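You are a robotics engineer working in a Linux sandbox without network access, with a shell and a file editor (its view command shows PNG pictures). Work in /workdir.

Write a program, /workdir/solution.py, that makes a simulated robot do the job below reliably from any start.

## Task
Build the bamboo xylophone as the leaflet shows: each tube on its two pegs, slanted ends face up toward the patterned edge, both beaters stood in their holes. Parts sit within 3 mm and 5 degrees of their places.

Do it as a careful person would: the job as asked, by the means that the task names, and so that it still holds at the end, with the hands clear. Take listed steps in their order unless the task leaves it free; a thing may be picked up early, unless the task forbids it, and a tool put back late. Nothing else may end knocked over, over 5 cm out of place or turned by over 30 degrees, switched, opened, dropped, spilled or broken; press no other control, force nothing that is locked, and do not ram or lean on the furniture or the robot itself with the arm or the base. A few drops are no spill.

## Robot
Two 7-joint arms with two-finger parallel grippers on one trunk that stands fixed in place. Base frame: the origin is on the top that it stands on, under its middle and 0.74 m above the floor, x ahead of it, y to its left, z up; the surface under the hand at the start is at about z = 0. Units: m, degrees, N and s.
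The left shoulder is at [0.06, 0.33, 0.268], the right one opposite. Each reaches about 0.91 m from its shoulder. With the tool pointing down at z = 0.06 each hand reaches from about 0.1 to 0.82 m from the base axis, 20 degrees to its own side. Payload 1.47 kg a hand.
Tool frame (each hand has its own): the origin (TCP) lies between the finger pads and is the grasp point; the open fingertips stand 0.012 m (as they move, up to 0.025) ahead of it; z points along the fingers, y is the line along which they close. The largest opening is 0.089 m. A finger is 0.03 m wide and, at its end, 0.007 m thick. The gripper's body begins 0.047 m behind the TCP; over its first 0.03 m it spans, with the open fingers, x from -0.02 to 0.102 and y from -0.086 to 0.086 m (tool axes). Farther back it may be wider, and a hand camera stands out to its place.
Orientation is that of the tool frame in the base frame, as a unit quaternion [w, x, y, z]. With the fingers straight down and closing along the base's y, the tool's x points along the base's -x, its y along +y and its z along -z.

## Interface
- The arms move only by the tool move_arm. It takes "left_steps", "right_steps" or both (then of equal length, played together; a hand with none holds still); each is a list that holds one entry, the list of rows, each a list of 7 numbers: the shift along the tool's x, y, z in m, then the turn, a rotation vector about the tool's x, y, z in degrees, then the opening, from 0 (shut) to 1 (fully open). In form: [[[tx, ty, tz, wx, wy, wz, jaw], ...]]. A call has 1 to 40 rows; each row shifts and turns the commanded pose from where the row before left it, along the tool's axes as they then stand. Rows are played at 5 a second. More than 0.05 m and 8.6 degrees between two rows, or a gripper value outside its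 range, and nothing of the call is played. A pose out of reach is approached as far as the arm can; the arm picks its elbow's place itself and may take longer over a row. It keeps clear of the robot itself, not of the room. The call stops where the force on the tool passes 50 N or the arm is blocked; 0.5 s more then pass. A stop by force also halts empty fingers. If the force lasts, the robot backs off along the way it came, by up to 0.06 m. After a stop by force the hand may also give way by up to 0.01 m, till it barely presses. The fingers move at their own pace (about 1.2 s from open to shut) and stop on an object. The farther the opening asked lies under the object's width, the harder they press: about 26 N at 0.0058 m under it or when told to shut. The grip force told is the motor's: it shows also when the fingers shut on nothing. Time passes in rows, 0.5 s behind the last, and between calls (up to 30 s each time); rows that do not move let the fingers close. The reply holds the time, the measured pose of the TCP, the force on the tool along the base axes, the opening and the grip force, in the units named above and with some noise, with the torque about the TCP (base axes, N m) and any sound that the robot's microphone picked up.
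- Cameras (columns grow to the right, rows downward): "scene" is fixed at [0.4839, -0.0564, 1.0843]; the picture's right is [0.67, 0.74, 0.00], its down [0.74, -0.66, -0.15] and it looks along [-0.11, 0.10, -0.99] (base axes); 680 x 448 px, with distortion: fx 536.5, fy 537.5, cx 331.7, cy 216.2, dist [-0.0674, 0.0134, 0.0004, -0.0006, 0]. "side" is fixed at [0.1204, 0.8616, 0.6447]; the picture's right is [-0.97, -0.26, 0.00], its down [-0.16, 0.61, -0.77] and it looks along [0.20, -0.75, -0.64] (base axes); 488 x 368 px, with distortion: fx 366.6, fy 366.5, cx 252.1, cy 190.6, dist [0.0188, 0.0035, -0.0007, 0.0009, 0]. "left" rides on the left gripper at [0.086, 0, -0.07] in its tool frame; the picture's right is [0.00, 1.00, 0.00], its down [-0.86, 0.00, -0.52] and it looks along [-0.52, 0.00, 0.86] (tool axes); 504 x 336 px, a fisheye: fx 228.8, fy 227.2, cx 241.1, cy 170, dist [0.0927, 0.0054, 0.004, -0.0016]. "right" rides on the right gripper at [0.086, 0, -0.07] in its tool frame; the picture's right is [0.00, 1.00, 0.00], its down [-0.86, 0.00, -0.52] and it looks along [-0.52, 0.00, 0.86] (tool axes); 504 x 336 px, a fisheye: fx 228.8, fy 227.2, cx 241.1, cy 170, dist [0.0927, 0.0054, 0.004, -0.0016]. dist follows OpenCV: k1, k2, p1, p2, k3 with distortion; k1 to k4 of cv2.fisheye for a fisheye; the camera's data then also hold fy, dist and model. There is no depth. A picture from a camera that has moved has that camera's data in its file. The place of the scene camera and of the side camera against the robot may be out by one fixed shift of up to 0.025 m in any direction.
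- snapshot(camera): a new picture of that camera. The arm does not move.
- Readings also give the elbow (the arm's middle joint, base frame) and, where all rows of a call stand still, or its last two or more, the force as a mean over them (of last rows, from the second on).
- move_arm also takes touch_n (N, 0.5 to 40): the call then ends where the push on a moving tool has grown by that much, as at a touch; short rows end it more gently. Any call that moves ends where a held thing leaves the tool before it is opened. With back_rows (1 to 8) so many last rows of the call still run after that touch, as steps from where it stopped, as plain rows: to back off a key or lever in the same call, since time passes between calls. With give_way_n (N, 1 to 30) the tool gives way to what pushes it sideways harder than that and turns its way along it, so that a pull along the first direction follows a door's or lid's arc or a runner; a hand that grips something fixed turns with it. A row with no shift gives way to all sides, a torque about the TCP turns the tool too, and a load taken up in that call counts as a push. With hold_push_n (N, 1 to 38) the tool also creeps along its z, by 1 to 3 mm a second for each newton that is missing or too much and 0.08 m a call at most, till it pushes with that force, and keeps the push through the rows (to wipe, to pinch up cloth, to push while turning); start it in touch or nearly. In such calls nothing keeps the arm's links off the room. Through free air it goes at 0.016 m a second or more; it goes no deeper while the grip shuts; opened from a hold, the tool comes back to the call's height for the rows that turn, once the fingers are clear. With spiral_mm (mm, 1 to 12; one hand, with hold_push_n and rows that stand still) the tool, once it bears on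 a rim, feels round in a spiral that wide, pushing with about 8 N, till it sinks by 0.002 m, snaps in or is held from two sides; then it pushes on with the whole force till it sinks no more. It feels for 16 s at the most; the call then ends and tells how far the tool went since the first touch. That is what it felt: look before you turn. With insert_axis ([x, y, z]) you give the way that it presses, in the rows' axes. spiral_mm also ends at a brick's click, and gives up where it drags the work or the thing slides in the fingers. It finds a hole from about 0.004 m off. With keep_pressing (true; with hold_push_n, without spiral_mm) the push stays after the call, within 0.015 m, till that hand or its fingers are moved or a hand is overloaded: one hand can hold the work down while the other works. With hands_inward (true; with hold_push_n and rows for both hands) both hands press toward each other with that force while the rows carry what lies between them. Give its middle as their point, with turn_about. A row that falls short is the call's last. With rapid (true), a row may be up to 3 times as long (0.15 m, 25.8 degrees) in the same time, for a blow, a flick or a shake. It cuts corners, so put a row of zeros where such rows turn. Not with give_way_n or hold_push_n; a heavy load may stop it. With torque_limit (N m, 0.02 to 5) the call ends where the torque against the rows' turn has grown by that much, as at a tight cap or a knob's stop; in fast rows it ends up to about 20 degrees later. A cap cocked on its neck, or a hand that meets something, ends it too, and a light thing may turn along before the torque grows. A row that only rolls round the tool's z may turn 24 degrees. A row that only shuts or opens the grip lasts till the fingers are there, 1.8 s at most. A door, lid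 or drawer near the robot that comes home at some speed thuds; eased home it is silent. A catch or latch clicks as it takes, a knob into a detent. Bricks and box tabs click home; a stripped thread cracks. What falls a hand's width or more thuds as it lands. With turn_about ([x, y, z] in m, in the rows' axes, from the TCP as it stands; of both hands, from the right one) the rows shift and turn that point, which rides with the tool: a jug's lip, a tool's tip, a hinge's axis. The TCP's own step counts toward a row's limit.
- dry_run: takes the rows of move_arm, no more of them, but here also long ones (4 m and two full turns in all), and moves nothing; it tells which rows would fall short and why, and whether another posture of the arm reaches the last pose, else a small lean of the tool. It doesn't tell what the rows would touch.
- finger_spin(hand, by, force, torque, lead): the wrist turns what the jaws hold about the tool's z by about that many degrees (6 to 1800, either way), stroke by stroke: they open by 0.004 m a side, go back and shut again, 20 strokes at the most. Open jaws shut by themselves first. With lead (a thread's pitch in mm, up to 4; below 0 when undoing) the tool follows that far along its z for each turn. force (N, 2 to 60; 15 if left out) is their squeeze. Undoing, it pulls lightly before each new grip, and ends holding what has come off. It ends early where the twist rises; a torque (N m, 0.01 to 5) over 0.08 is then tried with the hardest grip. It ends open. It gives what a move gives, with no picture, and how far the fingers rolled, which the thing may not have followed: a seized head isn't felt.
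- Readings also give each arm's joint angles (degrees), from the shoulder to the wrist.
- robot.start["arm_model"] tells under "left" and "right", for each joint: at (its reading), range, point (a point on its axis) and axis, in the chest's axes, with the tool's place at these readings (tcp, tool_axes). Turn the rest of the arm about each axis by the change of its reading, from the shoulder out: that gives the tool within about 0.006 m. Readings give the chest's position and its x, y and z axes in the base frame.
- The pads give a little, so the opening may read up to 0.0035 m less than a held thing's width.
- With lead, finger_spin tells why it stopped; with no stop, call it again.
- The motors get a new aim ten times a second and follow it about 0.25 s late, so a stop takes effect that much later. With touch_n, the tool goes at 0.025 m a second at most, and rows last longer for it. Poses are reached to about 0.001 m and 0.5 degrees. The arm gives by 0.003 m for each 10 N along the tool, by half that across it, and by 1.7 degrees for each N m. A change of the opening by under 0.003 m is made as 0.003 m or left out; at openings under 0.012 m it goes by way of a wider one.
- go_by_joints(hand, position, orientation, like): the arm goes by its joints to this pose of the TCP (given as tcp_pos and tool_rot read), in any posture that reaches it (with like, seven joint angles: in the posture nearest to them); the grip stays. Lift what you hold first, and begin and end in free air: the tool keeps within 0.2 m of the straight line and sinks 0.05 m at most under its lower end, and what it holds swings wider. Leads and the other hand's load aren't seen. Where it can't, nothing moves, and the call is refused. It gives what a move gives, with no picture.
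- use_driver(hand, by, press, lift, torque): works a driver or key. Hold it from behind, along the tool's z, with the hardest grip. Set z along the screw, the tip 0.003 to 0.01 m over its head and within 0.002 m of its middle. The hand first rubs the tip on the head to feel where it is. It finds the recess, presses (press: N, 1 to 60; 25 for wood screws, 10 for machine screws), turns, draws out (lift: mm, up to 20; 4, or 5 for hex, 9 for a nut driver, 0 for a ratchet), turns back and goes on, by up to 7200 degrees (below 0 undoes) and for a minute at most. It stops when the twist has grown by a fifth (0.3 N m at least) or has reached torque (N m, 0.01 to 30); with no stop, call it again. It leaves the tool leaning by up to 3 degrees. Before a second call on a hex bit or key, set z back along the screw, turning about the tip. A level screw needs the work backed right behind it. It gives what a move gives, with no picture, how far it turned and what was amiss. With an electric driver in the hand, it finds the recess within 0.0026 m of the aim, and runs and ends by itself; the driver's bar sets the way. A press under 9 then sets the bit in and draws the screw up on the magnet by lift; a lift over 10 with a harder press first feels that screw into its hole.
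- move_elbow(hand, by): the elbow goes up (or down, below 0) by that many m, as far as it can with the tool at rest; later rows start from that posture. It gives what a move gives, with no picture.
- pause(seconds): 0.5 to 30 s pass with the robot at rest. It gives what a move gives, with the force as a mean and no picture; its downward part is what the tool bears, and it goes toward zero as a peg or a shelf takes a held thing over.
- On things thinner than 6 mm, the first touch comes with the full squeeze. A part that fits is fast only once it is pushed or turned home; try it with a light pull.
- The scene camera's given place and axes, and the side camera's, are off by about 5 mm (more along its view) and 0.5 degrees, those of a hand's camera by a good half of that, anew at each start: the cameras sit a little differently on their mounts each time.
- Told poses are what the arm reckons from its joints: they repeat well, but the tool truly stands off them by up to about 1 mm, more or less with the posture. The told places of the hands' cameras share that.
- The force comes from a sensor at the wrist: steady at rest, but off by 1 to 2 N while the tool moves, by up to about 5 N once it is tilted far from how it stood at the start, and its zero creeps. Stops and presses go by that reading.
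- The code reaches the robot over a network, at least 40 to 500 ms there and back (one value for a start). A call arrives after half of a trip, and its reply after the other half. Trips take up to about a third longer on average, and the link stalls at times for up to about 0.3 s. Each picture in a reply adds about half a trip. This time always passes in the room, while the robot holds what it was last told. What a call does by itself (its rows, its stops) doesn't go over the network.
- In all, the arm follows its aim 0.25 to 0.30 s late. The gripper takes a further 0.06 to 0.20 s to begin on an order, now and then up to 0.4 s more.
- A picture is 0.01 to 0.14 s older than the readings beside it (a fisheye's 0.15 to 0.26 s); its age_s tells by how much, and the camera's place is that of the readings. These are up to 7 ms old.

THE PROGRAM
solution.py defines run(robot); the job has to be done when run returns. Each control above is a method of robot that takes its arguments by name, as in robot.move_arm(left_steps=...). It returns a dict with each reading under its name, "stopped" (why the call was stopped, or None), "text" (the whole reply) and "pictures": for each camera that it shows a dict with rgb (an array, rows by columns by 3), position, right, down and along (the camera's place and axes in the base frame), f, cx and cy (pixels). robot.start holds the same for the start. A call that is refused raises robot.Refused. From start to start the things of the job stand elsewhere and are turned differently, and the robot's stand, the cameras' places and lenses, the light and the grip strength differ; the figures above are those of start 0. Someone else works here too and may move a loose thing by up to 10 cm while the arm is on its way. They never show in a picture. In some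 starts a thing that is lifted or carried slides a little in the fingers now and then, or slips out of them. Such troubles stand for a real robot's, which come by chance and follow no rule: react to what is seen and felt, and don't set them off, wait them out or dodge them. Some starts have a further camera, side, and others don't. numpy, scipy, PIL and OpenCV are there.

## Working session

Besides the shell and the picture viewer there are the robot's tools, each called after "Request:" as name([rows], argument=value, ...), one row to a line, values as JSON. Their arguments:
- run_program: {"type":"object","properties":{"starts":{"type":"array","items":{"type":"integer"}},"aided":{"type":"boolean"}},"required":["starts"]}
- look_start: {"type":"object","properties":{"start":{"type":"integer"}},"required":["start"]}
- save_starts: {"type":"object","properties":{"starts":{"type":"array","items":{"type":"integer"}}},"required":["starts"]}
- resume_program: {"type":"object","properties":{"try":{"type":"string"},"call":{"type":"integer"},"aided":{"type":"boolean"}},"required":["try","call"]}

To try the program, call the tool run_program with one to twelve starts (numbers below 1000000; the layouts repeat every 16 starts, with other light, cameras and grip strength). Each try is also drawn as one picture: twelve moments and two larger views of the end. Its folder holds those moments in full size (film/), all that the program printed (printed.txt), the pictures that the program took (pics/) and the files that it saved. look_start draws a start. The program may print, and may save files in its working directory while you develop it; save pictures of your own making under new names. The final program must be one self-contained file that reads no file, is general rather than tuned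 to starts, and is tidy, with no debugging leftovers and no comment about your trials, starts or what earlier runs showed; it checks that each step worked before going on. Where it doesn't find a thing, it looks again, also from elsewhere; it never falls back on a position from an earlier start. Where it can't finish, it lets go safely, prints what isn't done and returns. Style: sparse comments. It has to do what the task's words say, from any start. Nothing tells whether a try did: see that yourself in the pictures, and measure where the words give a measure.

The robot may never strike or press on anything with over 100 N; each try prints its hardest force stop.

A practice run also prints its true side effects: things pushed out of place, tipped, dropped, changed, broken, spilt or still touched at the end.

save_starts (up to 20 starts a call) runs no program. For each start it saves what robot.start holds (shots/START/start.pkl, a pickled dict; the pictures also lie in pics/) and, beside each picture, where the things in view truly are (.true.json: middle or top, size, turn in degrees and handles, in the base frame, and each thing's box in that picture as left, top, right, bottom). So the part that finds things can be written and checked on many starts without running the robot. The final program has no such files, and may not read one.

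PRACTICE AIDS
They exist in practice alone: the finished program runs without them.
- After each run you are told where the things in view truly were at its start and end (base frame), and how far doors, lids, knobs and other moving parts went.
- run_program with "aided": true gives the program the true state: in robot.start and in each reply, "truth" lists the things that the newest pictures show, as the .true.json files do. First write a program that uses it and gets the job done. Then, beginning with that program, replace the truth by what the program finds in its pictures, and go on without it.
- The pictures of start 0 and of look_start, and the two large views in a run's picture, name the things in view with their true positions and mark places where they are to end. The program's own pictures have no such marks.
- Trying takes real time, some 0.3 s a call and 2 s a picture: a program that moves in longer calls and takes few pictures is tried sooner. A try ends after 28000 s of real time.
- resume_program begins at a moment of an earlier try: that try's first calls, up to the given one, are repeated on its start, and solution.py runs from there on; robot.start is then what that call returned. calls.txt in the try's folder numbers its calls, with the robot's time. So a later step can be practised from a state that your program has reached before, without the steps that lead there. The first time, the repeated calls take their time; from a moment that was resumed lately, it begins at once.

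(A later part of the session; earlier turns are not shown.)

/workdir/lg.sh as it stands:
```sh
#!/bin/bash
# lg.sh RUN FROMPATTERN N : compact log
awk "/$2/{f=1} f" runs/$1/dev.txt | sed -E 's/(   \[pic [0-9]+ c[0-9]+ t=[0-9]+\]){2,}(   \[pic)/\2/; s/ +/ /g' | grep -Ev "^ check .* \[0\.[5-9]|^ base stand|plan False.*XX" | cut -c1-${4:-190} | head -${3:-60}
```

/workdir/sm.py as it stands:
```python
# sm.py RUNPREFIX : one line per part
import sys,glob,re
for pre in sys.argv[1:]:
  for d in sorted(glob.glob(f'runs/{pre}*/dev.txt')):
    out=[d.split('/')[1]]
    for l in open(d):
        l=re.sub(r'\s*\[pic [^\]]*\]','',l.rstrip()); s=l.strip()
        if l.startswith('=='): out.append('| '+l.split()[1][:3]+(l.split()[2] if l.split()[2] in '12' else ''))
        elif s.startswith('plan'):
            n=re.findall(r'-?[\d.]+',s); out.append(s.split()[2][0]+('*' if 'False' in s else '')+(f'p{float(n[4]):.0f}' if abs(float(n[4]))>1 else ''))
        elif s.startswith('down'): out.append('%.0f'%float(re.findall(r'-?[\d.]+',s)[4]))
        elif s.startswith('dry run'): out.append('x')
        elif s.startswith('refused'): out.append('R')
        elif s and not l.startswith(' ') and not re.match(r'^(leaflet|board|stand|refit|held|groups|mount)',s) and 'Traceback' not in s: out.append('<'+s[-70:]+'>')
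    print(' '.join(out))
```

Request:
run_program(starts=[74,68,72,61,62,63,64,65,66,67,69,90])

```text
start 74: the program ran to its end; ended at 792 s after 546 calls; force stops 0; side effects: none; picture: runs/043_start74/film.png
truly, at the start (base frame, m): xylophone board middle [0.455, -0.213, 0.009], turned -175.0 degrees; trestle middle [0.269, -0.531, 0.07], turned -111.0 degrees; beater middle [0.314, -0.415, 0.063], turned -111.0 degrees; trestle middle [0.314, -0.548, 0.07], turned -111.0 degrees; beater middle [0.359, -0.432, 0.063], turned -111.0 degrees; pink banded bamboo tube middle [0.176, 0.056, 0.009], turned -138.0 degrees; purple banded bamboo tube middle [0.22, -0.337, 0.009], turned 95.0 degrees; blue banded bamboo tube middle [0.158, -0.122, 0.009], turned 1.0 degrees; teal banded bamboo tube middle [0.186, 0.2, 0.009], turned -139.0 degrees; green banded bamboo tube middle [0.052, -0.497, 0.009], turned -163.0 degrees; yellow banded bamboo tube middle [0.417, -0.061, 0.009], turned 86.0 degrees; orange banded bamboo tube middle [0.343, 0.073, 0.009], turned -97.0 degrees; red banded bamboo tube middle [0.348, 0.013, 0.009], turned -92.0 degrees; grooved post middle [0.715, -0.025, 0.073], turned 90.0 degrees; xylophone leaflet middle [0.559, 0.18, 0.133], turned -90.0 degrees; grooved post middle [0.715, 0.015, 0.073], turned 90.0 degrees
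truly, at the end (base frame, m): xylophone board middle [0.456, -0.213, 0.009], turned -175.0 degrees; trestle middle [0.452, -0.174, 0.07], turned 178.0 degrees; beater middle [0.581, -0.178, 0.063], turned -86.0 degrees; trestle middle [0.458, -0.253, 0.07], turned -169.0 degrees; beater middle [0.584, -0.228, 0.063], turned -61.0 degrees; pink banded bamboo tube middle [0.554, -0.206, 0.066], turned -176.0 degrees; purple banded bamboo tube middle [0.526, -0.208, 0.074], turned -176.0 degrees; blue banded bamboo tube middle [0.499, -0.21, 0.082], turned -175.0 degrees; teal banded bamboo tube middle [0.471, -0.213, 0.09], turned -175.0 degrees; green banded bamboo tube middle [0.443, -0.215, 0.098], turned -175.0 degrees; yellow banded bamboo tube middle [0.415, -0.218, 0.106], turned -175.0 degrees; orange banded bamboo tube middle [0.387, -0.219, 0.114], turned -175.0 degrees; red banded bamboo tube middle [0.359, -0.222, 0.122], turned -175.0 degrees
The xylophone is built.
cpu 78 pics 121

start 68: the program ran to its end; ended at 1060 s after 624 calls; force stops 0; side effects: none; picture: runs/043_start68/film.png
truly, at the start (base frame, m): xylophone board middle [0.439, -0.217, 0.009], turned -21.0 degrees; trestle middle [0.345, -0.519, 0.07], turned -90.0 degrees; beater middle [0.346, -0.394, 0.063], turned -90.0 degrees; trestle middle [0.393, -0.519, 0.07], turned -90.0 degrees; beater middle [0.394, -0.394, 0.063], turned -90.0 degrees; pink banded bamboo tube middle [0.314, 0.089, 0.009], turned -97.0 degrees; purple banded bamboo tube middle [0.114, -0.481, 0.009], turned 107.0 degrees; blue banded bamboo tube middle [0.169, -0.171, 0.009], turned -81.0 degrees; teal banded bamboo tube middle [0.132, 0.115, 0.009], turned 77.0 degrees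; green banded bamboo tube middle [0.2, -0.62, 0.009], turned -162.0 degrees; yellow banded bamboo tube middle [0.138, -0.09, 0.009], turned 69.0 degrees; orange banded bamboo tube middle [0.232, 0.315, 0.009], turned 123.0 degrees; red banded bamboo tube middle [0.194, 0.018, 0.009], turned 97.0 degrees; xylophone leaflet middle [0.556, 0.161, 0.133], turned -88.0 degrees; grooved post middle [0.715, -0.025, 0.073], turned 90.0 degrees; grooved post middle [0.715, 0.015, 0.073], turned 90.0 degrees
truly, at the end (base frame, m): xylophone board middle [0.439, -0.217, 0.009], turned -21.0 degrees; trestle middle [0.455, -0.18, 0.07], turned -14.0 degrees; beater middle [0.328, -0.15, 0.063], turned -20.0 degrees; trestle middle [0.427, -0.255, 0.07], turned -27.0 degrees; beater middle [0.311, -0.196, 0.063], turned -66.0 degrees; pink banded bamboo tube middle [0.348, -0.183, 0.066], turned -20.0 degrees; purple banded bamboo tube middle [0.375, -0.193, 0.074], turned -20.0 degrees; blue banded bamboo tube middle [0.401, -0.203, 0.082], turned -20.0 degrees; teal banded bamboo tube middle [0.427, -0.212, 0.09], turned -21.0 degrees; green banded bamboo tube middle [0.453, -0.223, 0.098], turned -21.0 degrees; yellow banded bamboo tube middle [0.479, -0.233, 0.106], turned -21.0 degrees; orange banded bamboo tube middle [0.505, -0.242, 0.114], turned -21.0 degrees; red banded bamboo tube middle [0.532, -0.252, 0.122], turned -21.0 degrees
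the left arm could not be lifted; looking again
the left arm could not be lifted; looking again
the left arm could not be lifted; looking again
the left arm could not be lifted; looking again
the left arm could not be lifted; looking again
the left arm could not be lifted; looking again
the left arm could not be lifted; looking again
The xylophone is built.
cpu 82 pics 128

start 72: the program ran to its end; ended at 1100 s after 764 calls; force stops 0; side effects: none; picture: runs/043_start72/film.png
truly, at the start (base frame, m): xylophone board middle [0.42, 0.111, 0.009], turned 91.0 degrees; trestle middle [0.365, -0.261, 0.07], turned -88.0 degrees; beater middle [0.363, -0.137, 0.063], turned -88.0 degrees; trestle middle [0.413, -0.26, 0.07], turned -88.0 degrees; beater middle [0.411, -0.135, 0.063], turned -88.0 degrees; pink banded bamboo tube middle [0.197, 0.474, 0.009], turned 74.0 degrees; purple banded bamboo tube middle [0.219, -0.046, 0.009], turned -2.0 degrees; blue banded bamboo tube middle [0.295, 0.312, 0.009], turned -110.0 degrees; teal banded bamboo tube middle [0.312, 0.533, 0.009], turned -93.0 degrees; green banded bamboo tube middle [0.192, -0.194, 0.009], turned -68.0 degrees; yellow banded bamboo tube middle [0.147, 0.174, 0.009], turned 33.0 degrees; orange banded bamboo tube middle [0.346, 0.608, 0.009], turned 75.0 degrees; red banded bamboo tube middle [0.319, 0.385, 0.009], turned -99.0 degrees; trestle stand middle [0.389, -0.247, 0.009], turned -88.0 degrees; lantern leaflet middle [0.551, -0.28, 0.133], turned 90.0 degrees; xylophone leaflet middle [0.559, 0.48, 0.133], turned -90.0 degrees
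truly, at the end (base frame, m): xylophone board middle [0.42, 0.11, 0.009], turned 91.0 degrees; trestle middle [0.46, 0.112, 0.07], turned 84.0 degrees; beater middle [0.447, -0.016, 0.063], turned -90.0 degrees; trestle middle [0.38, 0.111, 0.07], turned 97.0 degrees; beater middle [0.397, -0.018, 0.063], turned -89.0 degrees; pink banded bamboo tube middle [0.421, 0.011, 0.066], turned 91.0 degrees; purple banded bamboo tube middle [0.421, 0.04, 0.074], turned 91.0 degrees; blue banded bamboo tube middle [0.42, 0.068, 0.082], turned 91.0 degrees; teal banded bamboo tube middle [0.421, 0.095, 0.09], turned 91.0 degrees; green banded bamboo tube middle [0.42, 0.124, 0.098], turned 91.0 degrees; yellow banded bamboo tube middle [0.42, 0.151, 0.106], turned 91.0 degrees; orange banded bamboo tube middle [0.42, 0.179, 0.114], turned 91.0 degrees; red banded bamboo tube middle [0.42, 0.208, 0.122], turned 91.0 degrees
the purple tube is not where it was; looking again
the beater 2 leans
the beater 2 leans
the beater 2 leans
The xylophone is built.
cpu 107 pics 172

start 61: the program ran to its end; ended at 980 s after 713 calls; force stops 0; side effects: none; picture: runs/043_start61/film.png
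truly, at the start (base frame, m): xylophone board middle [0.382, 0.105, 0.009], turned -96.0 degrees; trestle middle [0.341, -0.251, 0.07], turned -78.0 degrees; beater middle [0.317, -0.129, 0.063], turned -78.0 degrees; trestle middle [0.388, -0.241, 0.07], turned -78.0 degrees; beater middle [0.364, -0.119, 0.063], turned -78.0 degrees; pink banded bamboo tube middle [0.253, 0.431, 0.009], turned -85.0 degrees; purple banded bamboo tube middle [0.183, 0.151, 0.009], turned 51.0 degrees; blue banded bamboo tube middle [0.33, 0.329, 0.009], turned -90.0 degrees; teal banded bamboo tube middle [0.331, 0.602, 0.009], turned -85.0 degrees; green banded bamboo tube middle [0.208, -0.141, 0.009], turned 2.0 degrees; yellow banded bamboo tube middle [0.309, 0.293, 0.009], turned -90.0 degrees; orange banded bamboo tube middle [0.299, 0.503, 0.009], turned -83.0 degrees; red banded bamboo tube middle [0.318, 0.373, 0.009], turned -95.0 degrees; lantern leaflet middle [0.551, -0.28, 0.133], turned 90.0 degrees; trestle stand middle [0.362, -0.233, 0.009], turned -78.0 degrees; xylophone leaflet middle [0.559, 0.48, 0.133], turned -90.0 degrees
truly, at the end (base frame, m): xylophone board middle [0.382, 0.105, 0.009], turned -96.0 degrees; trestle middle [0.343, 0.109, 0.07], turned -103.0 degrees; beater middle [0.42, 0.229, 0.063], turned -50.0 degrees; trestle middle [0.422, 0.1, 0.07], turned -90.0 degrees; beater middle [0.371, 0.235, 0.063], turned -51.0 degrees; pink banded bamboo tube middle [0.393, 0.204, 0.066], turned -96.0 degrees; purple banded bamboo tube middle [0.39, 0.176, 0.074], turned -96.0 degrees; blue banded bamboo tube middle [0.387, 0.148, 0.082], turned -96.0 degrees; teal banded bamboo tube middle [0.384, 0.121, 0.09], turned -96.0 degrees; green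 banded bamboo tube middle [0.381, 0.092, 0.098], turned -96.0 degrees; yellow banded bamboo tube middle [0.378, 0.065, 0.106], turned -96.0 degrees; orange banded bamboo tube middle [0.375, 0.036, 0.114], turned -96.0 degrees; red banded bamboo tube middle [0.372, 0.008, 0.122], turned -96.0 degrees
the beater 2 leans
the beater 2 leans
the beater 2 leans
the beater 2 leans
The xylophone is built.
cpu 100 pics 160

start 62: the program ran to its end; ended at 1223 s after 728 calls; force stops 0; side effects: none; picture: runs/043_start62/film.png
truly, at the start (base frame, m): xylophone board middle [0.306, 0.231, 0.009], turned 175.0 degrees; trestle middle [0.326, -0.026, 0.07], turned -98.0 degrees; beater middle [0.345, 0.097, 0.063], turned -98.0 degrees; trestle middle [0.373, -0.033, 0.07], turned -98.0 degrees; beater middle [0.392, 0.091, 0.063], turned -98.0 degrees; pink banded bamboo tube middle [0.294, 0.571, 0.009], turned -102.0 degrees; purple banded bamboo tube middle [0.118, 0.009, 0.009], turned 130.0 degrees; blue banded bamboo tube middle [0.288, 0.427, 0.009], turned -99.0 degrees; teal banded bamboo tube middle [0.23, 0.675, 0.009], turned 35.0 degrees; green banded bamboo tube middle [0.189, -0.175, 0.009], turned -14.0 degrees; yellow banded bamboo tube middle [0.262, 0.376, 0.009], turned -85.0 degrees; orange banded bamboo tube middle [0.131, 0.506, 0.009], turned -68.0 degrees; red banded bamboo tube middle [0.335, 0.486, 0.009], turned -87.0 degrees; lantern leaflet middle [0.551, -0.18, 0.133], turned 90.0 degrees; trestle stand middle [0.351, -0.016, 0.009], turned -98.0 degrees; lantern roof middle [0.75, 0.02, 0.031], turned 90.0 degrees
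truly, at the end (base frame, m): xylophone board middle [0.306, 0.231, 0.009], turned 175.0 degrees; trestle middle [0.309, 0.271, 0.07], turned 168.0 degrees; beater middle [0.436, 0.247, 0.063], turned -50.0 degrees; trestle middle [0.302, 0.192, 0.07], turned -178.0 degrees; beater middle [0.431, 0.196, 0.063], turned -95.0 degrees; pink banded bamboo tube middle [0.405, 0.223, 0.066], turned 175.0 degrees; purple banded bamboo tube middle [0.377, 0.226, 0.074], turned 175.0 degrees; blue banded bamboo tube middle [0.349, 0.227, 0.082], turned 175.0 degrees; teal banded bamboo tube middle [0.32, 0.23, 0.09], turned 175.0 degrees; green banded bamboo tube middle [0.293, 0.233, 0.098], turned 175.0 degrees; yellow banded bamboo tube middle [0.265, 0.234, 0.106], turned 175.0 degrees; orange banded bamboo tube middle [0.237, 0.236, 0.114], turned 175.0 degrees; red banded bamboo tube middle [0.209, 0.239, 0.122], turned 176.0 degrees
the left arm stopped: stopped in row 11 (left hand): the held thing left the tool; the commanded pose is now the measured one; looking again
the left arm stopped: stopped in row 8 (left hand): the held thing left the tool; the commanded pose is now the measured one; looking again
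The xylophone is built.
cpu 113 pics 162

start 63: the program ran to its end; ended at 944 s after 612 calls; force stops 0; side effects: none; picture: runs/043_start63/film.png
truly, at the start (base frame, m): xylophone board middle [0.298, 0.049, 0.009], turned -2.0 degrees; trestle middle [0.364, -0.325, 0.07], turned -92.0 degrees; beater middle [0.37, -0.201, 0.063], turned -92.0 degrees; trestle middle [0.412, -0.327, 0.07], turned -92.0 degrees; beater middle [0.418, -0.202, 0.063], turned -92.0 degrees; pink banded bamboo tube middle [0.327, 0.356, 0.009], turned -73.0 degrees; purple banded bamboo tube middle [0.195, -0.244, 0.009], turned 178.0 degrees; blue banded bamboo tube middle [0.318, 0.236, 0.009], turned -86.0 degrees; teal banded bamboo tube middle [0.338, 0.48, 0.009], turned 12.0 degrees; green banded bamboo tube middle [0.356, -0.123, 0.009], turned 73.0 degrees; yellow banded bamboo tube middle [0.362, 0.188, 0.009], turned -86.0 degrees; orange banded bamboo tube middle [0.41, 0.444, 0.009], turned -1.0 degrees; red banded bamboo tube middle [0.284, 0.287, 0.009], turned -90.0 degrees; trestle stand middle [0.389, -0.313, 0.009], turned -92.0 degrees; lantern leaflet middle [0.551, -0.38, 0.133], turned 90.0 degrees; grooved post middle [0.715, 0.175, 0.073], turned 90.0 degrees
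truly, at the end (base frame, m): xylophone board middle [0.298, 0.049, 0.009], turned -2.0 degrees; trestle middle [0.301, 0.089, 0.07], turned 5.0 degrees; beater middle [0.172, 0.078, 0.063], turned -46.0 degrees; trestle middle [0.298, 0.01, 0.07], turned -9.0 degrees; beater middle [0.17, 0.028, 0.063], turned -47.0 degrees; pink banded bamboo tube middle [0.201, 0.053, 0.066], turned -2.0 degrees; purple banded bamboo tube middle [0.229, 0.052, 0.074], turned -2.0 degrees; blue banded bamboo tube middle [0.256, 0.051, 0.082], turned -2.0 degrees; teal banded bamboo tube middle [0.285, 0.05, 0.09], turned -2.0 degrees; green banded bamboo tube middle [0.313, 0.048, 0.098], turned -2.0 degrees; yellow banded bamboo tube middle [0.34, 0.048, 0.106], turned -2.0 degrees; orange banded bamboo tube middle [0.368, 0.048, 0.114], turned -2.0 degrees; red banded bamboo tube middle [0.396, 0.046, 0.122], turned -2.0 degrees
the purple tube is not where it was; looking again
the beater 1 leans
The xylophone is built.
cpu 92 pics 134

start 64: the program ran to its end; ended at 1727 s after 1206 calls; force stops 0; side effects: none; picture: runs/043_start64/film.png
truly, at the start (base frame, m): xylophone board middle [0.464, -0.017, 0.009], turned -174.0 degrees; trestle middle [0.354, -0.297, 0.07], turned -86.0 degrees; beater middle [0.347, -0.172, 0.063], turned -86.0 degrees; trestle middle [0.402, -0.293, 0.07], turned -86.0 degrees; beater middle [0.395, -0.169, 0.063], turned -86.0 degrees; pink banded bamboo tube middle [0.368, 0.17, 0.009], turned 101.0 degrees; purple banded bamboo tube middle [0.216, -0.312, 0.009], turned 117.0 degrees; blue banded bamboo tube middle [0.171, 0.168, 0.009], turned -79.0 degrees; teal banded bamboo tube middle [0.29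, 0.495, 0.009], turned -128.0 degrees; green banded bamboo tube middle [0.226, -0.169, 0.009], turned -143.0 degrees; yellow banded bamboo tube middle [0.166, -0.011, 0.009], turned -128.0 degrees; orange banded bamboo tube middle [0.313, 0.368, 0.009], turned -98.0 degrees; red banded bamboo tube middle [0.319, 0.316, 0.009], turned -87.0 degrees; lantern leaflet middle [0.551, -0.38, 0.133], turned 90.0 degrees; trestle stand middle [0.377, -0.282, 0.009], turned -86.0 degrees; grooved post middle [0.715, 0.175, 0.073], turned 90.0 degrees
truly, at the end (base frame, m): xylophone board middle [0.465, -0.017, 0.009], turned -174.0 degrees; trestle middle [0.459, 0.022, 0.07], turned 179.0 degrees; beater middle [0.589, 0.022, 0.063], turned -84.0 degrees; trestle middle [0.468, -0.056, 0.07], turned -167.0 degrees; beater middle [0.594, -0.027, 0.063], turned -129.0 degrees; pink banded bamboo tube middle [0.563, -0.006, 0.066], turned -174.0 degrees; purple banded bamboo tube middle [0.535, -0.009, 0.074], turned -174.0 degrees; blue banded bamboo tube middle [0.507, -0.012, 0.082], turned -174.0 degrees; teal banded bamboo tube middle [0.478, -0.016, 0.09], turned -174.0 degrees; green banded bamboo tube middle [0.452, -0.018, 0.098], turned -174.0 degrees; yellow banded bamboo tube middle [0.424, -0.021, 0.106], turned -174.0 degrees; orange banded bamboo tube middle [0.396, -0.024, 0.114], turned -174.0 degrees; red banded bamboo tube middle [0.368, -0.027, 0.122], turned -174.0 degrees
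the beater 1 cannot be taken to its seat from where it lies; looking again
the beater 1 cannot be taken to its seat from where it lies; looking again
the beater 1 cannot be taken to its seat from where it lies; looking again
the beater 1 cannot be taken to its seat from where it lies; looking again
the beater 1 cannot be taken to its seat from where it lies; looking again
the beater 1 was not found; looking again
the beater 1 was not found; looking again
The xylophone is built.
cpu 244 pics 286

start 65: the program ran to its end; ended at 1079 s after 691 calls; force stops 0; side effects: none; picture: runs/043_start65/film.png
truly, at the start (base frame, m): xylophone board middle [0.294, 0.071, 0.009], turned -168.0 degrees; trestle middle [0.333, -0.25, 0.07], turned -91.0 degrees; beater middle [0.337, -0.125, 0.063], turned -91.0 degrees; trestle middle [0.381, -0.251, 0.07], turned -91.0 degrees; beater middle [0.385, -0.126, 0.063], turned -91.0 degrees; pink banded bamboo tube middle [0.224, 0.576, 0.009], turned -109.0 degrees; purple banded bamboo tube middle [0.202, -0.208, 0.009], turned 152.0 degrees; blue banded bamboo tube middle [0.257, 0.286, 0.009], turned -96.0 degrees; teal banded bamboo tube middle [0.29, 0.483, 0.009], turned -91.0 degrees; green banded bamboo tube middle [0.074, -0.149, 0.009], turned 131.0 degrees; yellow banded bamboo tube middle [0.292, 0.222, 0.009], turned -85.0 degrees; orange banded bamboo tube middle [0.273, 0.403, 0.009], turned -99.0 degrees; red banded bamboo tube middle [0.295, 0.336, 0.009], turned -95.0 degrees; lantern leaflet middle [0.551, -0.33, 0.133], turned 90.0 degrees; trestle stand middle [0.357, -0.237, 0.009], turned -91.0 degrees; grooved post middle [0.715, 0.225, 0.073], turned 90.0 degrees
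truly, at the end (base frame, m): xylophone board middle [0.294, 0.071, 0.009], turned -168.0 degrees; trestle middle [0.285, 0.109, 0.07], turned -174.0 degrees; beater middle [0.413, 0.123, 0.063], turned -78.0 degrees; trestle middle [0.302, 0.032, 0.07], turned -161.0 degrees; beater middle [0.423, 0.074, 0.063], turned -78.0 degrees; pink banded bamboo tube middle [0.39, 0.091, 0.066], turned -168.0 degrees; purple banded bamboo tube middle [0.363, 0.086, 0.074], turned -168.0 degrees; blue banded bamboo tube middle [0.336, 0.079, 0.082], turned -168.0 degrees; teal banded bamboo tube middle [0.309, 0.074, 0.09], turned -168.0 degrees; green banded bamboo tube middle [0.28, 0.067, 0.098], turned -168.0 degrees; yellow banded bamboo tube middle [0.254, 0.062, 0.106], turned -168.0 degrees; orange banded bamboo tube middle [0.226, 0.055, 0.114], turned -168.0 degrees; red banded bamboo tube middle [0.199, 0.051, 0.122], turned -168.0 degrees
the blue tube is not where it was; looking again
there is no way to carry the blue tube; looking again
the beater 2 leans
The xylophone is built.
cpu 111 pics 150

start 66: the program ran to its end; ended at 924 s after 570 calls; force stops 0; side effects: none; picture: runs/043_start66/film.png
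truly, at the start (base frame, m): xylophone board middle [0.437, -0.004, 0.009], turned 23.0 degrees; trestle middle [0.348, -0.346, 0.07], turned -79.0 degrees; beater middle [0.326, -0.223, 0.063], turned -79.0 degrees; trestle middle [0.395, -0.337, 0.07], turned -79.0 degrees; beater middle [0.373, -0.214, 0.063], turned -79.0 degrees; pink banded bamboo tube middle [0.264, 0.336, 0.009], turned -90.0 degrees; purple banded bamboo tube middle [0.145, -0.162, 0.009], turned 172.0 degrees; blue banded bamboo tube middle [0.173, 0.168, 0.009], turned -98.0 degrees; teal banded bamboo tube middle [0.236, 0.506, 0.009], turned -42.0 degrees; green banded bamboo tube middle [0.252, -0.307, 0.009], turned -172.0 degrees; yellow banded bamboo tube middle [0.186, 0.006, 0.009], turned -53.0 degrees; orange banded bamboo tube middle [0.315, 0.394, 0.009], turned -85.0 degrees; red banded bamboo tube middle [0.327, 0.279, 0.009], turned -88.0 degrees; lantern leaflet middle [0.551, -0.38, 0.133], turned 90.0 degrees; trestle stand middle [0.369, -0.328, 0.009], turned -79.0 degrees; grooved post middle [0.715, 0.175, 0.073], turned 90.0 degrees
truly, at the end (base frame, m): xylophone board middle [0.437, -0.004, 0.009], turned 23.0 degrees; trestle middle [0.423, 0.033, 0.07], turned 30.0 degrees; beater middle [0.31, -0.031, 0.063], turned -43.0 degrees; trestle middle [0.455, -0.04, 0.07], turned 16.0 degrees; beater middle [0.33, -0.077, 0.063], turned -67.0 degrees; pink banded bamboo tube middle [0.348, -0.042, 0.066], turned 23.0 degrees; purple banded bamboo tube middle [0.373, -0.031, 0.074], turned 23.0 degrees; blue banded bamboo tube middle [0.399, -0.02, 0.082], turned 24.0 degrees; teal banded bamboo tube middle [0.424, -0.009, 0.09], turned 23.0 degrees; green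 banded bamboo tube middle [0.451, 0.001, 0.098], turned 23.0 degrees; yellow banded bamboo tube middle [0.477, 0.013, 0.106], turned 23.0 degrees; orange banded bamboo tube middle [0.503, 0.023, 0.114], turned 23.0 degrees; red banded bamboo tube middle [0.528, 0.035, 0.122], turned 23.0 degrees
the yellow tube is not where it was; looking again
The xylophone is built.
cpu 89 pics 126

start 67: the program ran to its end; ended at 836 s after 507 calls; force stops 0; side effects: none; picture: runs/043_start67/film.png
truly, at the start (base frame, m): xylophone board middle [0.257, 0.079, 0.009], turned 164.0 degrees; trestle middle [0.329, -0.235, 0.07], turned -88.0 degrees; beater middle [0.326, -0.111, 0.063], turned -88.0 degrees; trestle middle [0.377, -0.234, 0.07], turned -88.0 degrees; beater middle [0.374, -0.109, 0.063], turned -88.0 degrees; pink banded bamboo tube middle [0.387, 0.403, 0.009], turned -75.0 degrees; purple banded bamboo tube middle [0.102, -0.178, 0.009], turned 27.0 degrees; blue banded bamboo tube middle [0.517, 0.078, 0.009], turned -124.0 degrees; teal banded bamboo tube middle [0.203, 0.577, 0.009], turned 109.0 degrees; green banded bamboo tube middle [0.275, -0.21, 0.009], turned 177.0 degrees; yellow banded bamboo tube middle [0.338, 0.311, 0.009], turned -111.0 degrees; orange banded bamboo tube middle [0.269, 0.459, 0.009], turned -90.0 degrees; red banded bamboo tube middle [0.246, 0.509, 0.009], turned -92.0 degrees; lantern leaflet middle [0.551, -0.28, 0.133], turned 90.0 degrees; trestle stand middle [0.352, -0.221, 0.009], turned -88.0 degrees; xylophone leaflet middle [0.569, 0.467, 0.133], turned -89.0 degrees
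truly, at the end (base frame, m): xylophone board middle [0.258, 0.079, 0.009], turned 165.0 degrees; trestle middle [0.268, 0.117, 0.07], turned 158.0 degrees; beater middle [0.374, 0.021, 0.063], turned -60.0 degrees; trestle middle [0.247, 0.041, 0.07], turned 171.0 degrees; beater middle [0.388, 0.069, 0.063], turned -61.0 degrees; pink banded bamboo tube middle [0.353, 0.052, 0.066], turned 164.0 degrees; purple banded bamboo tube middle [0.327, 0.06, 0.074], turned 165.0 degrees; blue banded bamboo tube middle [0.299, 0.067, 0.082], turned 164.0 degrees; teal banded bamboo tube middle [0.272, 0.075, 0.09], turned 164.0 degrees; green banded bamboo tube middle [0.246, 0.082, 0.098], turned 165.0 degrees; yellow banded bamboo tube middle [0.218, 0.09, 0.106], turned 164.0 degrees; orange banded bamboo tube middle [0.192, 0.097, 0.114], turned 165.0 degrees; red banded bamboo tube middle [0.164, 0.104, 0.122], turned 164.0 degrees
The xylophone is built.
cpu 78 pics 112

start 69: the program ran to its end; ended at 975 s after 604 calls; force stops 0; side effects: none; picture: runs/043_start69/film.png
truly, at the start (base frame, m): xylophone board middle [0.434, -0.011, 0.009], turned 174.0 degrees; trestle middle [0.311, -0.285, 0.07], turned -111.0 degrees; beater middle [0.357, -0.17, 0.063], turned -111.0 degrees; trestle middle [0.356, -0.303, 0.07], turned -111.0 degrees; beater middle [0.402, -0.187, 0.063], turned -111.0 degrees; pink banded bamboo tube middle [0.29, 0.327, 0.009], turned -98.0 degrees; purple banded bamboo tube middle [0.105, -0.234, 0.009], turned -71.0 degrees; blue banded bamboo tube middle [0.328, 0.221, 0.009], turned -91.0 degrees; teal banded bamboo tube middle [0.274, 0.45, 0.009], turned -102.0 degrees; green banded bamboo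 tube middle [0.128, -0.029, 0.009], turned 138.0 degrees; yellow banded bamboo tube middle [0.237, 0.16, 0.009], turned -107.0 degrees; orange banded bamboo tube middle [0.311, 0.391, 0.009], turned -90.0 degrees; red banded bamboo tube middle [0.335, 0.277, 0.009], turned -90.0 degrees; trestle stand middle [0.339, -0.281, 0.009], turned -111.0 degrees; lantern leaflet middle [0.551, -0.38, 0.133], turned 90.0 degrees; xylophone leaflet middle [0.553, 0.374, 0.133], turned -92.0 degrees
truly, at the end (base frame, m): xylophone board middle [0.435, -0.011, 0.009], turned 174.0 degrees; trestle middle [0.439, 0.028, 0.07], turned 167.0 degrees; beater middle [0.559, -0.05, 0.063], turned -97.0 degrees; trestle middle [0.43, -0.051, 0.07], turned -180.0 degrees; beater middle [0.565, 0.0, 0.063], turned -52.0 degrees; pink banded bamboo tube middle [0.533, -0.023, 0.066], turned 173.0 degrees; purple banded bamboo tube middle [0.505, -0.02, 0.074], turned 173.0 degrees; blue banded bamboo tube middle [0.478, -0.017, 0.082], turned 173.0 degrees; teal banded bamboo tube middle [0.45, -0.014, 0.09], turned 174.0 degrees; green banded bamboo tube middle [0.422, -0.011, 0.098], turned 174.0 degrees; yellow banded bamboo tube middle [0.395, -0.006, 0.106], turned 173.0 degrees; orange banded bamboo tube middle [0.367, -0.004, 0.114], turned 174.0 degrees; red banded bamboo tube middle [0.339, -0.001, 0.122], turned 173.0 degrees
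the beater 2 leans
The xylophone is built.
cpu 90 pics 133

start 90: the program ran to its end; ended at 1076 s after 714 calls; force stops 0; side effects: none; picture: runs/043_start90/film.png
truly, at the start (base frame, m): xylophone board middle [0.456, -0.213, 0.009], turned -175.0 degrees; trestle middle [0.269, -0.531, 0.07], turned -111.0 degrees; beater middle [0.315, -0.415, 0.063], turned -111.0 degrees; trestle middle [0.314, -0.548, 0.07], turned -111.0 degrees; beater middle [0.359, -0.432, 0.063], turned -111.0 degrees; pink banded bamboo tube middle [0.176, 0.056, 0.009], turned -138.0 degrees; purple banded bamboo tube middle [0.221, -0.337, 0.009], turned 95.0 degrees; blue banded bamboo tube middle [0.158, -0.122, 0.009], turned 1.0 degrees; teal banded bamboo tube middle [0.186, 0.201, 0.009], turned -139.0 degrees; green banded bamboo tube middle [0.052, -0.497, 0.009], turned -163.0 degrees; yellow banded bamboo tube middle [0.417, -0.061, 0.009], turned 86.0 degrees; orange banded bamboo tube middle [0.343, 0.073, 0.009], turned -97.0 degrees; red banded bamboo tube middle [0.348, 0.013, 0.009], turned -92.0 degrees; xylophone leaflet middle [0.559, 0.18, 0.133], turned -90.0 degrees; grooved post middle [0.715, -0.025, 0.073], turned 90.0 degrees; grooved post middle [0.715, 0.015, 0.073], turned 90.0 degrees
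truly, at the end (base frame, m): xylophone board middle [0.456, -0.213, 0.009], turned -175.0 degrees; trestle middle [0.459, -0.253, 0.07], turned -168.0 degrees; beater middle [0.581, -0.177, 0.063], turned -85.0 degrees; trestle middle [0.452, -0.174, 0.07], turned 178.0 degrees; beater middle [0.584, -0.226, 0.063], turned -85.0 degrees; pink banded bamboo tube middle [0.555, -0.204, 0.066], turned -175.0 degrees; purple banded bamboo tube middle [0.527, -0.207, 0.074], turned -175.0 degrees; blue banded bamboo tube middle [0.499, -0.209, 0.082], turned -175.0 degrees; teal banded bamboo tube middle [0.472, -0.212, 0.09], turned -175.0 degrees; green banded bamboo tube middle [0.444, -0.214, 0.098], turned -175.0 degrees; yellow banded bamboo tube middle [0.415, -0.217, 0.106], turned -175.0 degrees; orange banded bamboo tube middle [0.388, -0.22, 0.114], turned -175.0 degrees; red banded bamboo tube middle [0.36, -0.222, 0.122], turned -175.0 degrees
the green tube is not where it was; looking again
the beater 1 leans
the beater 1 leans
The xylophone is built.
cpu 94 pics 162
```

```bash
cd /workdir && cp p4_job.py bak/c11/p4_043.py; python3 sm.py 043 | cut -c1-420 | sed 's/; looking again//g; s/ <The xylophone is built.>//'; grep -n -B4 -A26 "no planned way up" runs/043_start68/dev.txt | head -50 | cut -c1-250
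```

```text
043_start61 | tre1 r 1 | tre2 r 1 | pin lp15 -0 | pur r -0 | blu rp-15 -0 | tea l -0 | gre l -0 | yel r -0 | ora l -0 | red l -0 | bea1 l 0 | bea2 l 0 <the beater 2 leans> | bea2 l -0 <the beater 2 leans> | bea2 l 0 <the beater 2 leans> | bea2 l 1 <the beater 2 leans> | bea2 l -0
043_start62 | tre1 r 1 | tre2 r 1 | pin l 1 | pur l 0 | blu lp15 -0 | tea l -1 | gre l x lp-15 <ft the tool; the commanded pose is now the measured one> <the green tube slipped out> | gre l 0 | yel lp15 <ft the tool; the commanded pose is now the measured one> <the yellow tube slipped out> | yel | yel | yel | yel | yel lp15 -0 | ora lp30 -1 | red lp15 17 0 | bea1 l 15 0 | bea2 l 0 <The x
043_start63 | tre1 r 1 | tre2 r 1 | pin r -1 | pur lp-15 x lp30 <the purple tube is not where it was> | pur l R -0 | blu r -0 | tea l 0 | gre l 1 | yel r 1 | ora l 1 | red r 0 | bea1 rp15 1 <the beater 1 leans> | bea1 r -0 | bea2 r 1
043_start64 | tre1 r 1 | tre2 r 1 | pin r 1 | pur lp15 < other arm); the commanded pose is now the measured one> | pur lp15 x l x lp-30 x rp15 1 | blu r -0 | tea l 0 | gre l 0 | yel l 0 | ora l 0 | red r -0 | bea1 r 0 | bea2 r 0 | bea1 <beater 1 cannot be taken to its seat from where it lies> | bea1 <beater 1 cannot be taken to its seat from where it lies> | bea1 <the beat
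043_start65 | tre1 r 1 | tre2 r 1 | pin l 2 | pur l 1 | blu r <the blue tube is not where it was> | blu r*p15 x r*p30 x r*p15 | blu r*p15 x r*p30 x x x x <there is no way to carry the blue tube> | blu r*p15 x l*p30 | blu rp15 x lp30 -0 | tea l 0 | gre l 3 | yel r 0 | ora lp15 0 | red r 0 | bea1 r 0 | bea2 r 0 <the beater 2 leans> | bea2 r -0
043_start66 | tre1 r 1 | tre2 r 1 | pin r -0 | pur l 1 | blu r 0 | tea lp15 0 | gre l -0 | yel l <the yellow tube is not where it was> | yel rp15 0 | ora l 0 | red r -0 | bea1 r 1 | bea2 r -0
043_start67 | tre1 r 1 | tre2 r 1 | pin l -0 | pur lp-15 1 | blu l -0 | tea l -0 | gre l 0 | yel l -0 | ora lp15 0 | red l 0 | bea1 l -1 | bea2 l 0
043_start68 | tre1 r 0 | tre2 r 1 | pin r -0 | pur rp30 17 0 | blu l 0 | tea r 0 | gre r 0 | yel l 1 | ora r <the left arm could not be lifted> <the left arm could not be lifted> <the left arm could not be lifted> <the left arm could not be lifted> <the left arm could not be lifted> <the left arm could not be lifted> <the left a
043_start69 | tre1 r 1 | tre2 l 1 | pin r 0 | pur r*p30 | pur l 1 | blu l 0 | tea lp15 -0 | gre l 1 | yel r -0 | ora l 0 | red r 0 | bea1 l 0 | bea2 l 0 <the beater 2 leans> | bea2 l 0
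043_start72 | tre1 r 0 | tre2 r 1 | pin lp30 1 | pur l <the purple tube is not where it was> | pur r -0 | blu r x r x rp15 x rp-15 1 | tea l 0 | gre l 1 | yel r -0 | ora l 0 | red l 0 | bea1 l 0 | bea2 l 0 <the beater 2 leans> | bea2 lp-15 1 <the beater 2 leans> | bea2 lp-15 0 <the beater 2 leans> | bea2 lp-15 -0
043_start74 | tre1 r 1 | tre2 r 1 | pin r -0 | pur lp15 x l x rp15 1 | blu l 0 | tea r 0 | gre rp30 20 19 -1 | yel l -1 | ora l 0 | red l 7 0 | bea1 r -1 | bea2 r 0
043_start90 | tre1 r 0 | tre2 r 0 | pin r -0 | pur lp15 x l x rp15 1 | blu l 0 | tea r -0 | gre rp30 <the green tube is not where it was> | gre rp15 15 19 -1 | yel l -0 | ora l -1 | red l 6 0 | bea1 r -0 | bea2 r -1 <the beater 1 leans> | bea1 r 13 0 <the beater 1 leans> | bea1 r 0
194-   check yellow tube [ 0.52  1.27  0.95 -0.12 -0.55  0.11] [0.95 0.86 0.92] [ 1.01 -0.94  0.95]
195-== orange tube 583.8 634.4
196-   options 12 4
197-   plan True right [ -0.    0.   19.3 180.    0.  180. ] 2.3 [  74.56   18.74    0.62   69.47   -0.23   91.76 -138.  ] [ 52.85   1.43 -41.82 125.91   1.31  53.17 -58.8 ] height 0.17
198:   no planned way up
199-   off [  75.52 -118.05  174.19    0.09    0.     -0.  ] None
200:   no planned way up
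201-   off [ 106.35 -166.94  164.99    0.09    0.     -0.  ] None
202:   no planned way up
203-   off [ 149.02 -102.6   159.93    0.09    0.     -0.  ] None
204:   no planned way up
205-   off [  29.87 -177.05  155.95    0.09    0.09   -0.07] None
206:   no planned way up
207-   off [ 147.17 -229.69  147.58    0.09    0.     -0.  ] None
208:   no planned way up
209-   off [ 39.23 -59.66 143.1    0.09   0.16   0.03] None
210-the left arm could not be lifted; looking again
211:   no planned way up
212-   off [  69.04 -111.28  139.64    0.      0.07    0.09] None
213:   no planned way up
214-   off [ 101.06 -160.72  135.35    0.      0.04    0.25] None
215:   no planned way up
216-   off [143.66 -96.58 132.98   0.     0.04   0.25] None
217:   no planned way up
218-   off [  24.39 -171.41  128.6     0.      0.04    0.25] None
219:   no planned way up
220-   off [ 142.47 -224.32  120.39    0.      0.07    0.51] None
221:   no planned way up
222-   off [ 33.49 -55.08 116.61   0.     0.14   0.6 ] None
223-the left arm could not be lifted; looking again
224:   no planned way up
225-   off [  66.19 -102.77  114.57    0.      0.     -0.  ] None
226:   no planned way up
227-   off [  98.03 -152.59  111.38    0.      0.     -0.  ] None
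228:   no planned way up
229-   off [139.24 -88.12 102.03   0.     0.26   0.38] None
230:   no planned way up
231-   off [  20.84 -162.22   98.95    0.      0.26    0.38] None
232:   no planned way up
233-   off [ 138.64 -215.8    96.98    0.      0.26    0.38] None
234:   no planned way up
235-   off [ 29.94 -46.67  91.27   0.     0.26   0.38] None
236-the left arm could not be lifted; looking again
237:   no planned way up
238-   off [ 61.44 -95.19  89.58   0.     0.     0.  ] None
239:   no planned way up
240-   off [  93.43 -145.45   89.37    0.      0.      0.  ] None
241:   no planned way up
242-   off [135.92 -81.65  86.21   0.     0.     0.  ] None
243:   no planned way up
```

```bash
cd /workdir && ./lg.sh 043_start64 "== beater 1" 400 200 | grep -v "check .* tube\|base board\|held\|align" | head -60
```

```text
== beater 1 654.2 610.6
 options 48 624
 plan True right [ -0. -0. 18.2 -135. 0. -180. ] 0.24 [ 25.92 -18.65 -1.21 112.24 1.07 87.62 -114. ] [ 29.19 30.94 0.49 85.81 -0.28 63.24 -66.41] height 0.26
 [pic 96 c453 t=664] check beater 1 [ 0. -0. -0. 0. -0.03 0.24] [0.67 0.89 0. ] [-0.43 0.02 0.01]
 [pic 97 c456 t=667] check beater 1 [ 0. 0. -0. -0. -0.09 0.26] [0.67 0.89 0. ] [-0.46 0.13 0.01]
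 at pick [-0.24 0.75 -0.12 -0.06 -0.16 0.09] [0.1 0.3 0.1]
 gripped 0.0155 [0. 0.2 0. ] [-0.24 0.75 -0.12 -0.06 -0.16 0.09]
 down 0.0 0.0 [0.59 0.14 0.15] [-0.1 0.2 0.6] stopped in row 15 (right hand): the force on the tool changed by as much as was 
 felt 4.273051103361518 4.0
 is at [-0.28 0.82 -0.1 -0.07 -0.04 0.12]
 corner [ 1.34 -1.48 0. ] [ 0.78 0.5 -0. ] [-1.9 0. -0.3]
== beater 2 697.5 610.6
 options 72 362
 plan True right [ -0. 0. 18.2 135. 0. 180. ] 0.03 [ 26.54 -27.22 0.25 119.22 1.63 89.03 -22. ] [ 30.9 35.78 3.82 78.22 -2.4 66.08 -16.11] height 0.26
 [pic 104 c490 t=707] check beater 2 [-0. -0. -0. 0. 1.03 0.24] [0.67 0.89 0. ] [-0.31 -1.82 -0.04]
 [pic 105 c493 t=710] check beater 2 [ 0. -0. -0. -0. -0.2 0.04] [0.67 0.89 0. ] [-0.1 0.34 0.01]
 at pick [-0.09 0.48 -0.59 0.19 -0.12 0.09] [0. 0.2 0.1]
 gripped 0.0155 [0.4 0.2 0.2] [-0.09 0.48 -0.59 0.19 -0.12 0.09]
 down 0.0 0.0 [0.3 0.19 0.24] [0.2 0.6 0.7] stopped in row 15 (right hand): the force on the tool changed by as much as was 
 felt 4.590718775743665 4.0
 is at [ 1.33 -0.79 -0.33 -0.06 -0.52 -0.34]
 corner [ 1.22 -1.07 0. ] [ 0.29 0.2 -0. ] [-0.5 0.4 -0.1]
 check beater 1 [-0. 0. -0. 0.02 -0.69 -2.47] [0.27 0.4 0. ] [ 4.14 -1.78 -0.1 ]
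 check beater 2 [ 0. 0. 0. 0. -0.18 -1.12] [0.48 0.58 0. ] [ 1.92 0.53 -0.02]
 candidate beater 1 0.55 [ 764.27 -280.37 29.14 2.1 -33.53 -73.75]
 [pic 123 c565 t=809] located beater 1 0.77 [ 672.68 -257.64 1.34 124.48 26.06 66.75] tilt 69 [0.69 0.48 0. ]
== beater 1 808.6 789.9
 options 0 0
 options 0 0
 options 0 0
the beater 1 cannot be taken to its seat from where it lies; looking again
 candidate beater 1 0.61 [ 611.84 -329.38 130.1 -42.12 -35.98 -77.12]
 [pic 135 c609 t=874] located beater 1 0.61 [ 685.14 -245.76 4.17 -164.86 -63.77 27.65] tilt 67 [0.73 0.44 0.5 ]
== beater 1 873.7 856.8
 options 0 0
 options 0 0
 options 0 0
the beater 1 cannot be taken to its seat from where it lies; looking again
 candidate beater 1 0.68 [ 679.56 -601.98 93.92 -103.86 -6.45 106.99]
 [pic 145 c647 t=934] located beater 1 0.6 [ 664.74 -491.19 202.37 -8.91 -19.52 -151.72] tilt 146 [0.05 0.26 0.11]
 candidate beater 1 0.64 [ 752.37 -405.25 75.68 -145.17 32.47 98.26]
 [pic 149 c665 t=955] located beater 1 0.6 [ 679.61 -184.74 -0.1 24.22 -17.8 76.66] tilt 77 [0.1 0.57 0. ]
 candidate beater 1 0.62 [ 605.53 -456.92 60.4 -20.91 -15.08 54.15]
 [pic 153 c683 t=979] located beater 1 0.6 [ 848.67 -335.07 109. -87.51 15.34 93.61] tilt 93 [0.27 0.22 0. ]
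== beater 1 978.8 914.2
the beater 1 was not found; looking again
 check beater 2 [ 0. 0. -0. 0. -0.21 -0.94] [0.44 0.56 0. ] [ 1.6 0.54 -0.01]
 candidate beater 1 0.6 [ 752.62 -203.94 184.68 -34.89 -37.36 120.2 ]
 [pic 165 c727 t=1042] located beater 1 0.6 [ 850.22 -167.13 82.25 81.57 68.18 -111.63] tilt 98 [0.15 0.47 0. ]
 candidate beater 1 0.6 [ 639.52 -293.68 225.87 -177.82 41.7 -151.87]
 [pic 169 c745 t=1065] located beater 1 0.57 [ 737.84 -281.68 45.69 3.63 -12.48 10.56] tilt 16 [0.3 0.16 0.2 ]
 candidate beater 1 0.55 [ 794.92 -245.66 -18.34 -124.24 -25.06 45.07]
 [pic 173 c763 t=1088] located beater 1 0.77 [ 672.2 -257.84 2.06 -146.71 -70.39 11.18] tilt 71 [0.74 0.45 0. ]
== beater 1 1088.4 1025.2
 options 0 0
 options 0 0
 options 0 0
the beater 1 cannot be taken to its seat from where it lies; looking again
 check beater 2 [-0. 0. 0. 0. -0.17 -0.63] [0.44 0.69 0. ] [ 1.08 0.41 -0.01]
 candidate beater 1 0.61 [ 590.06 -305.18 134.62 -61.71 -49.14 -79.27]
```

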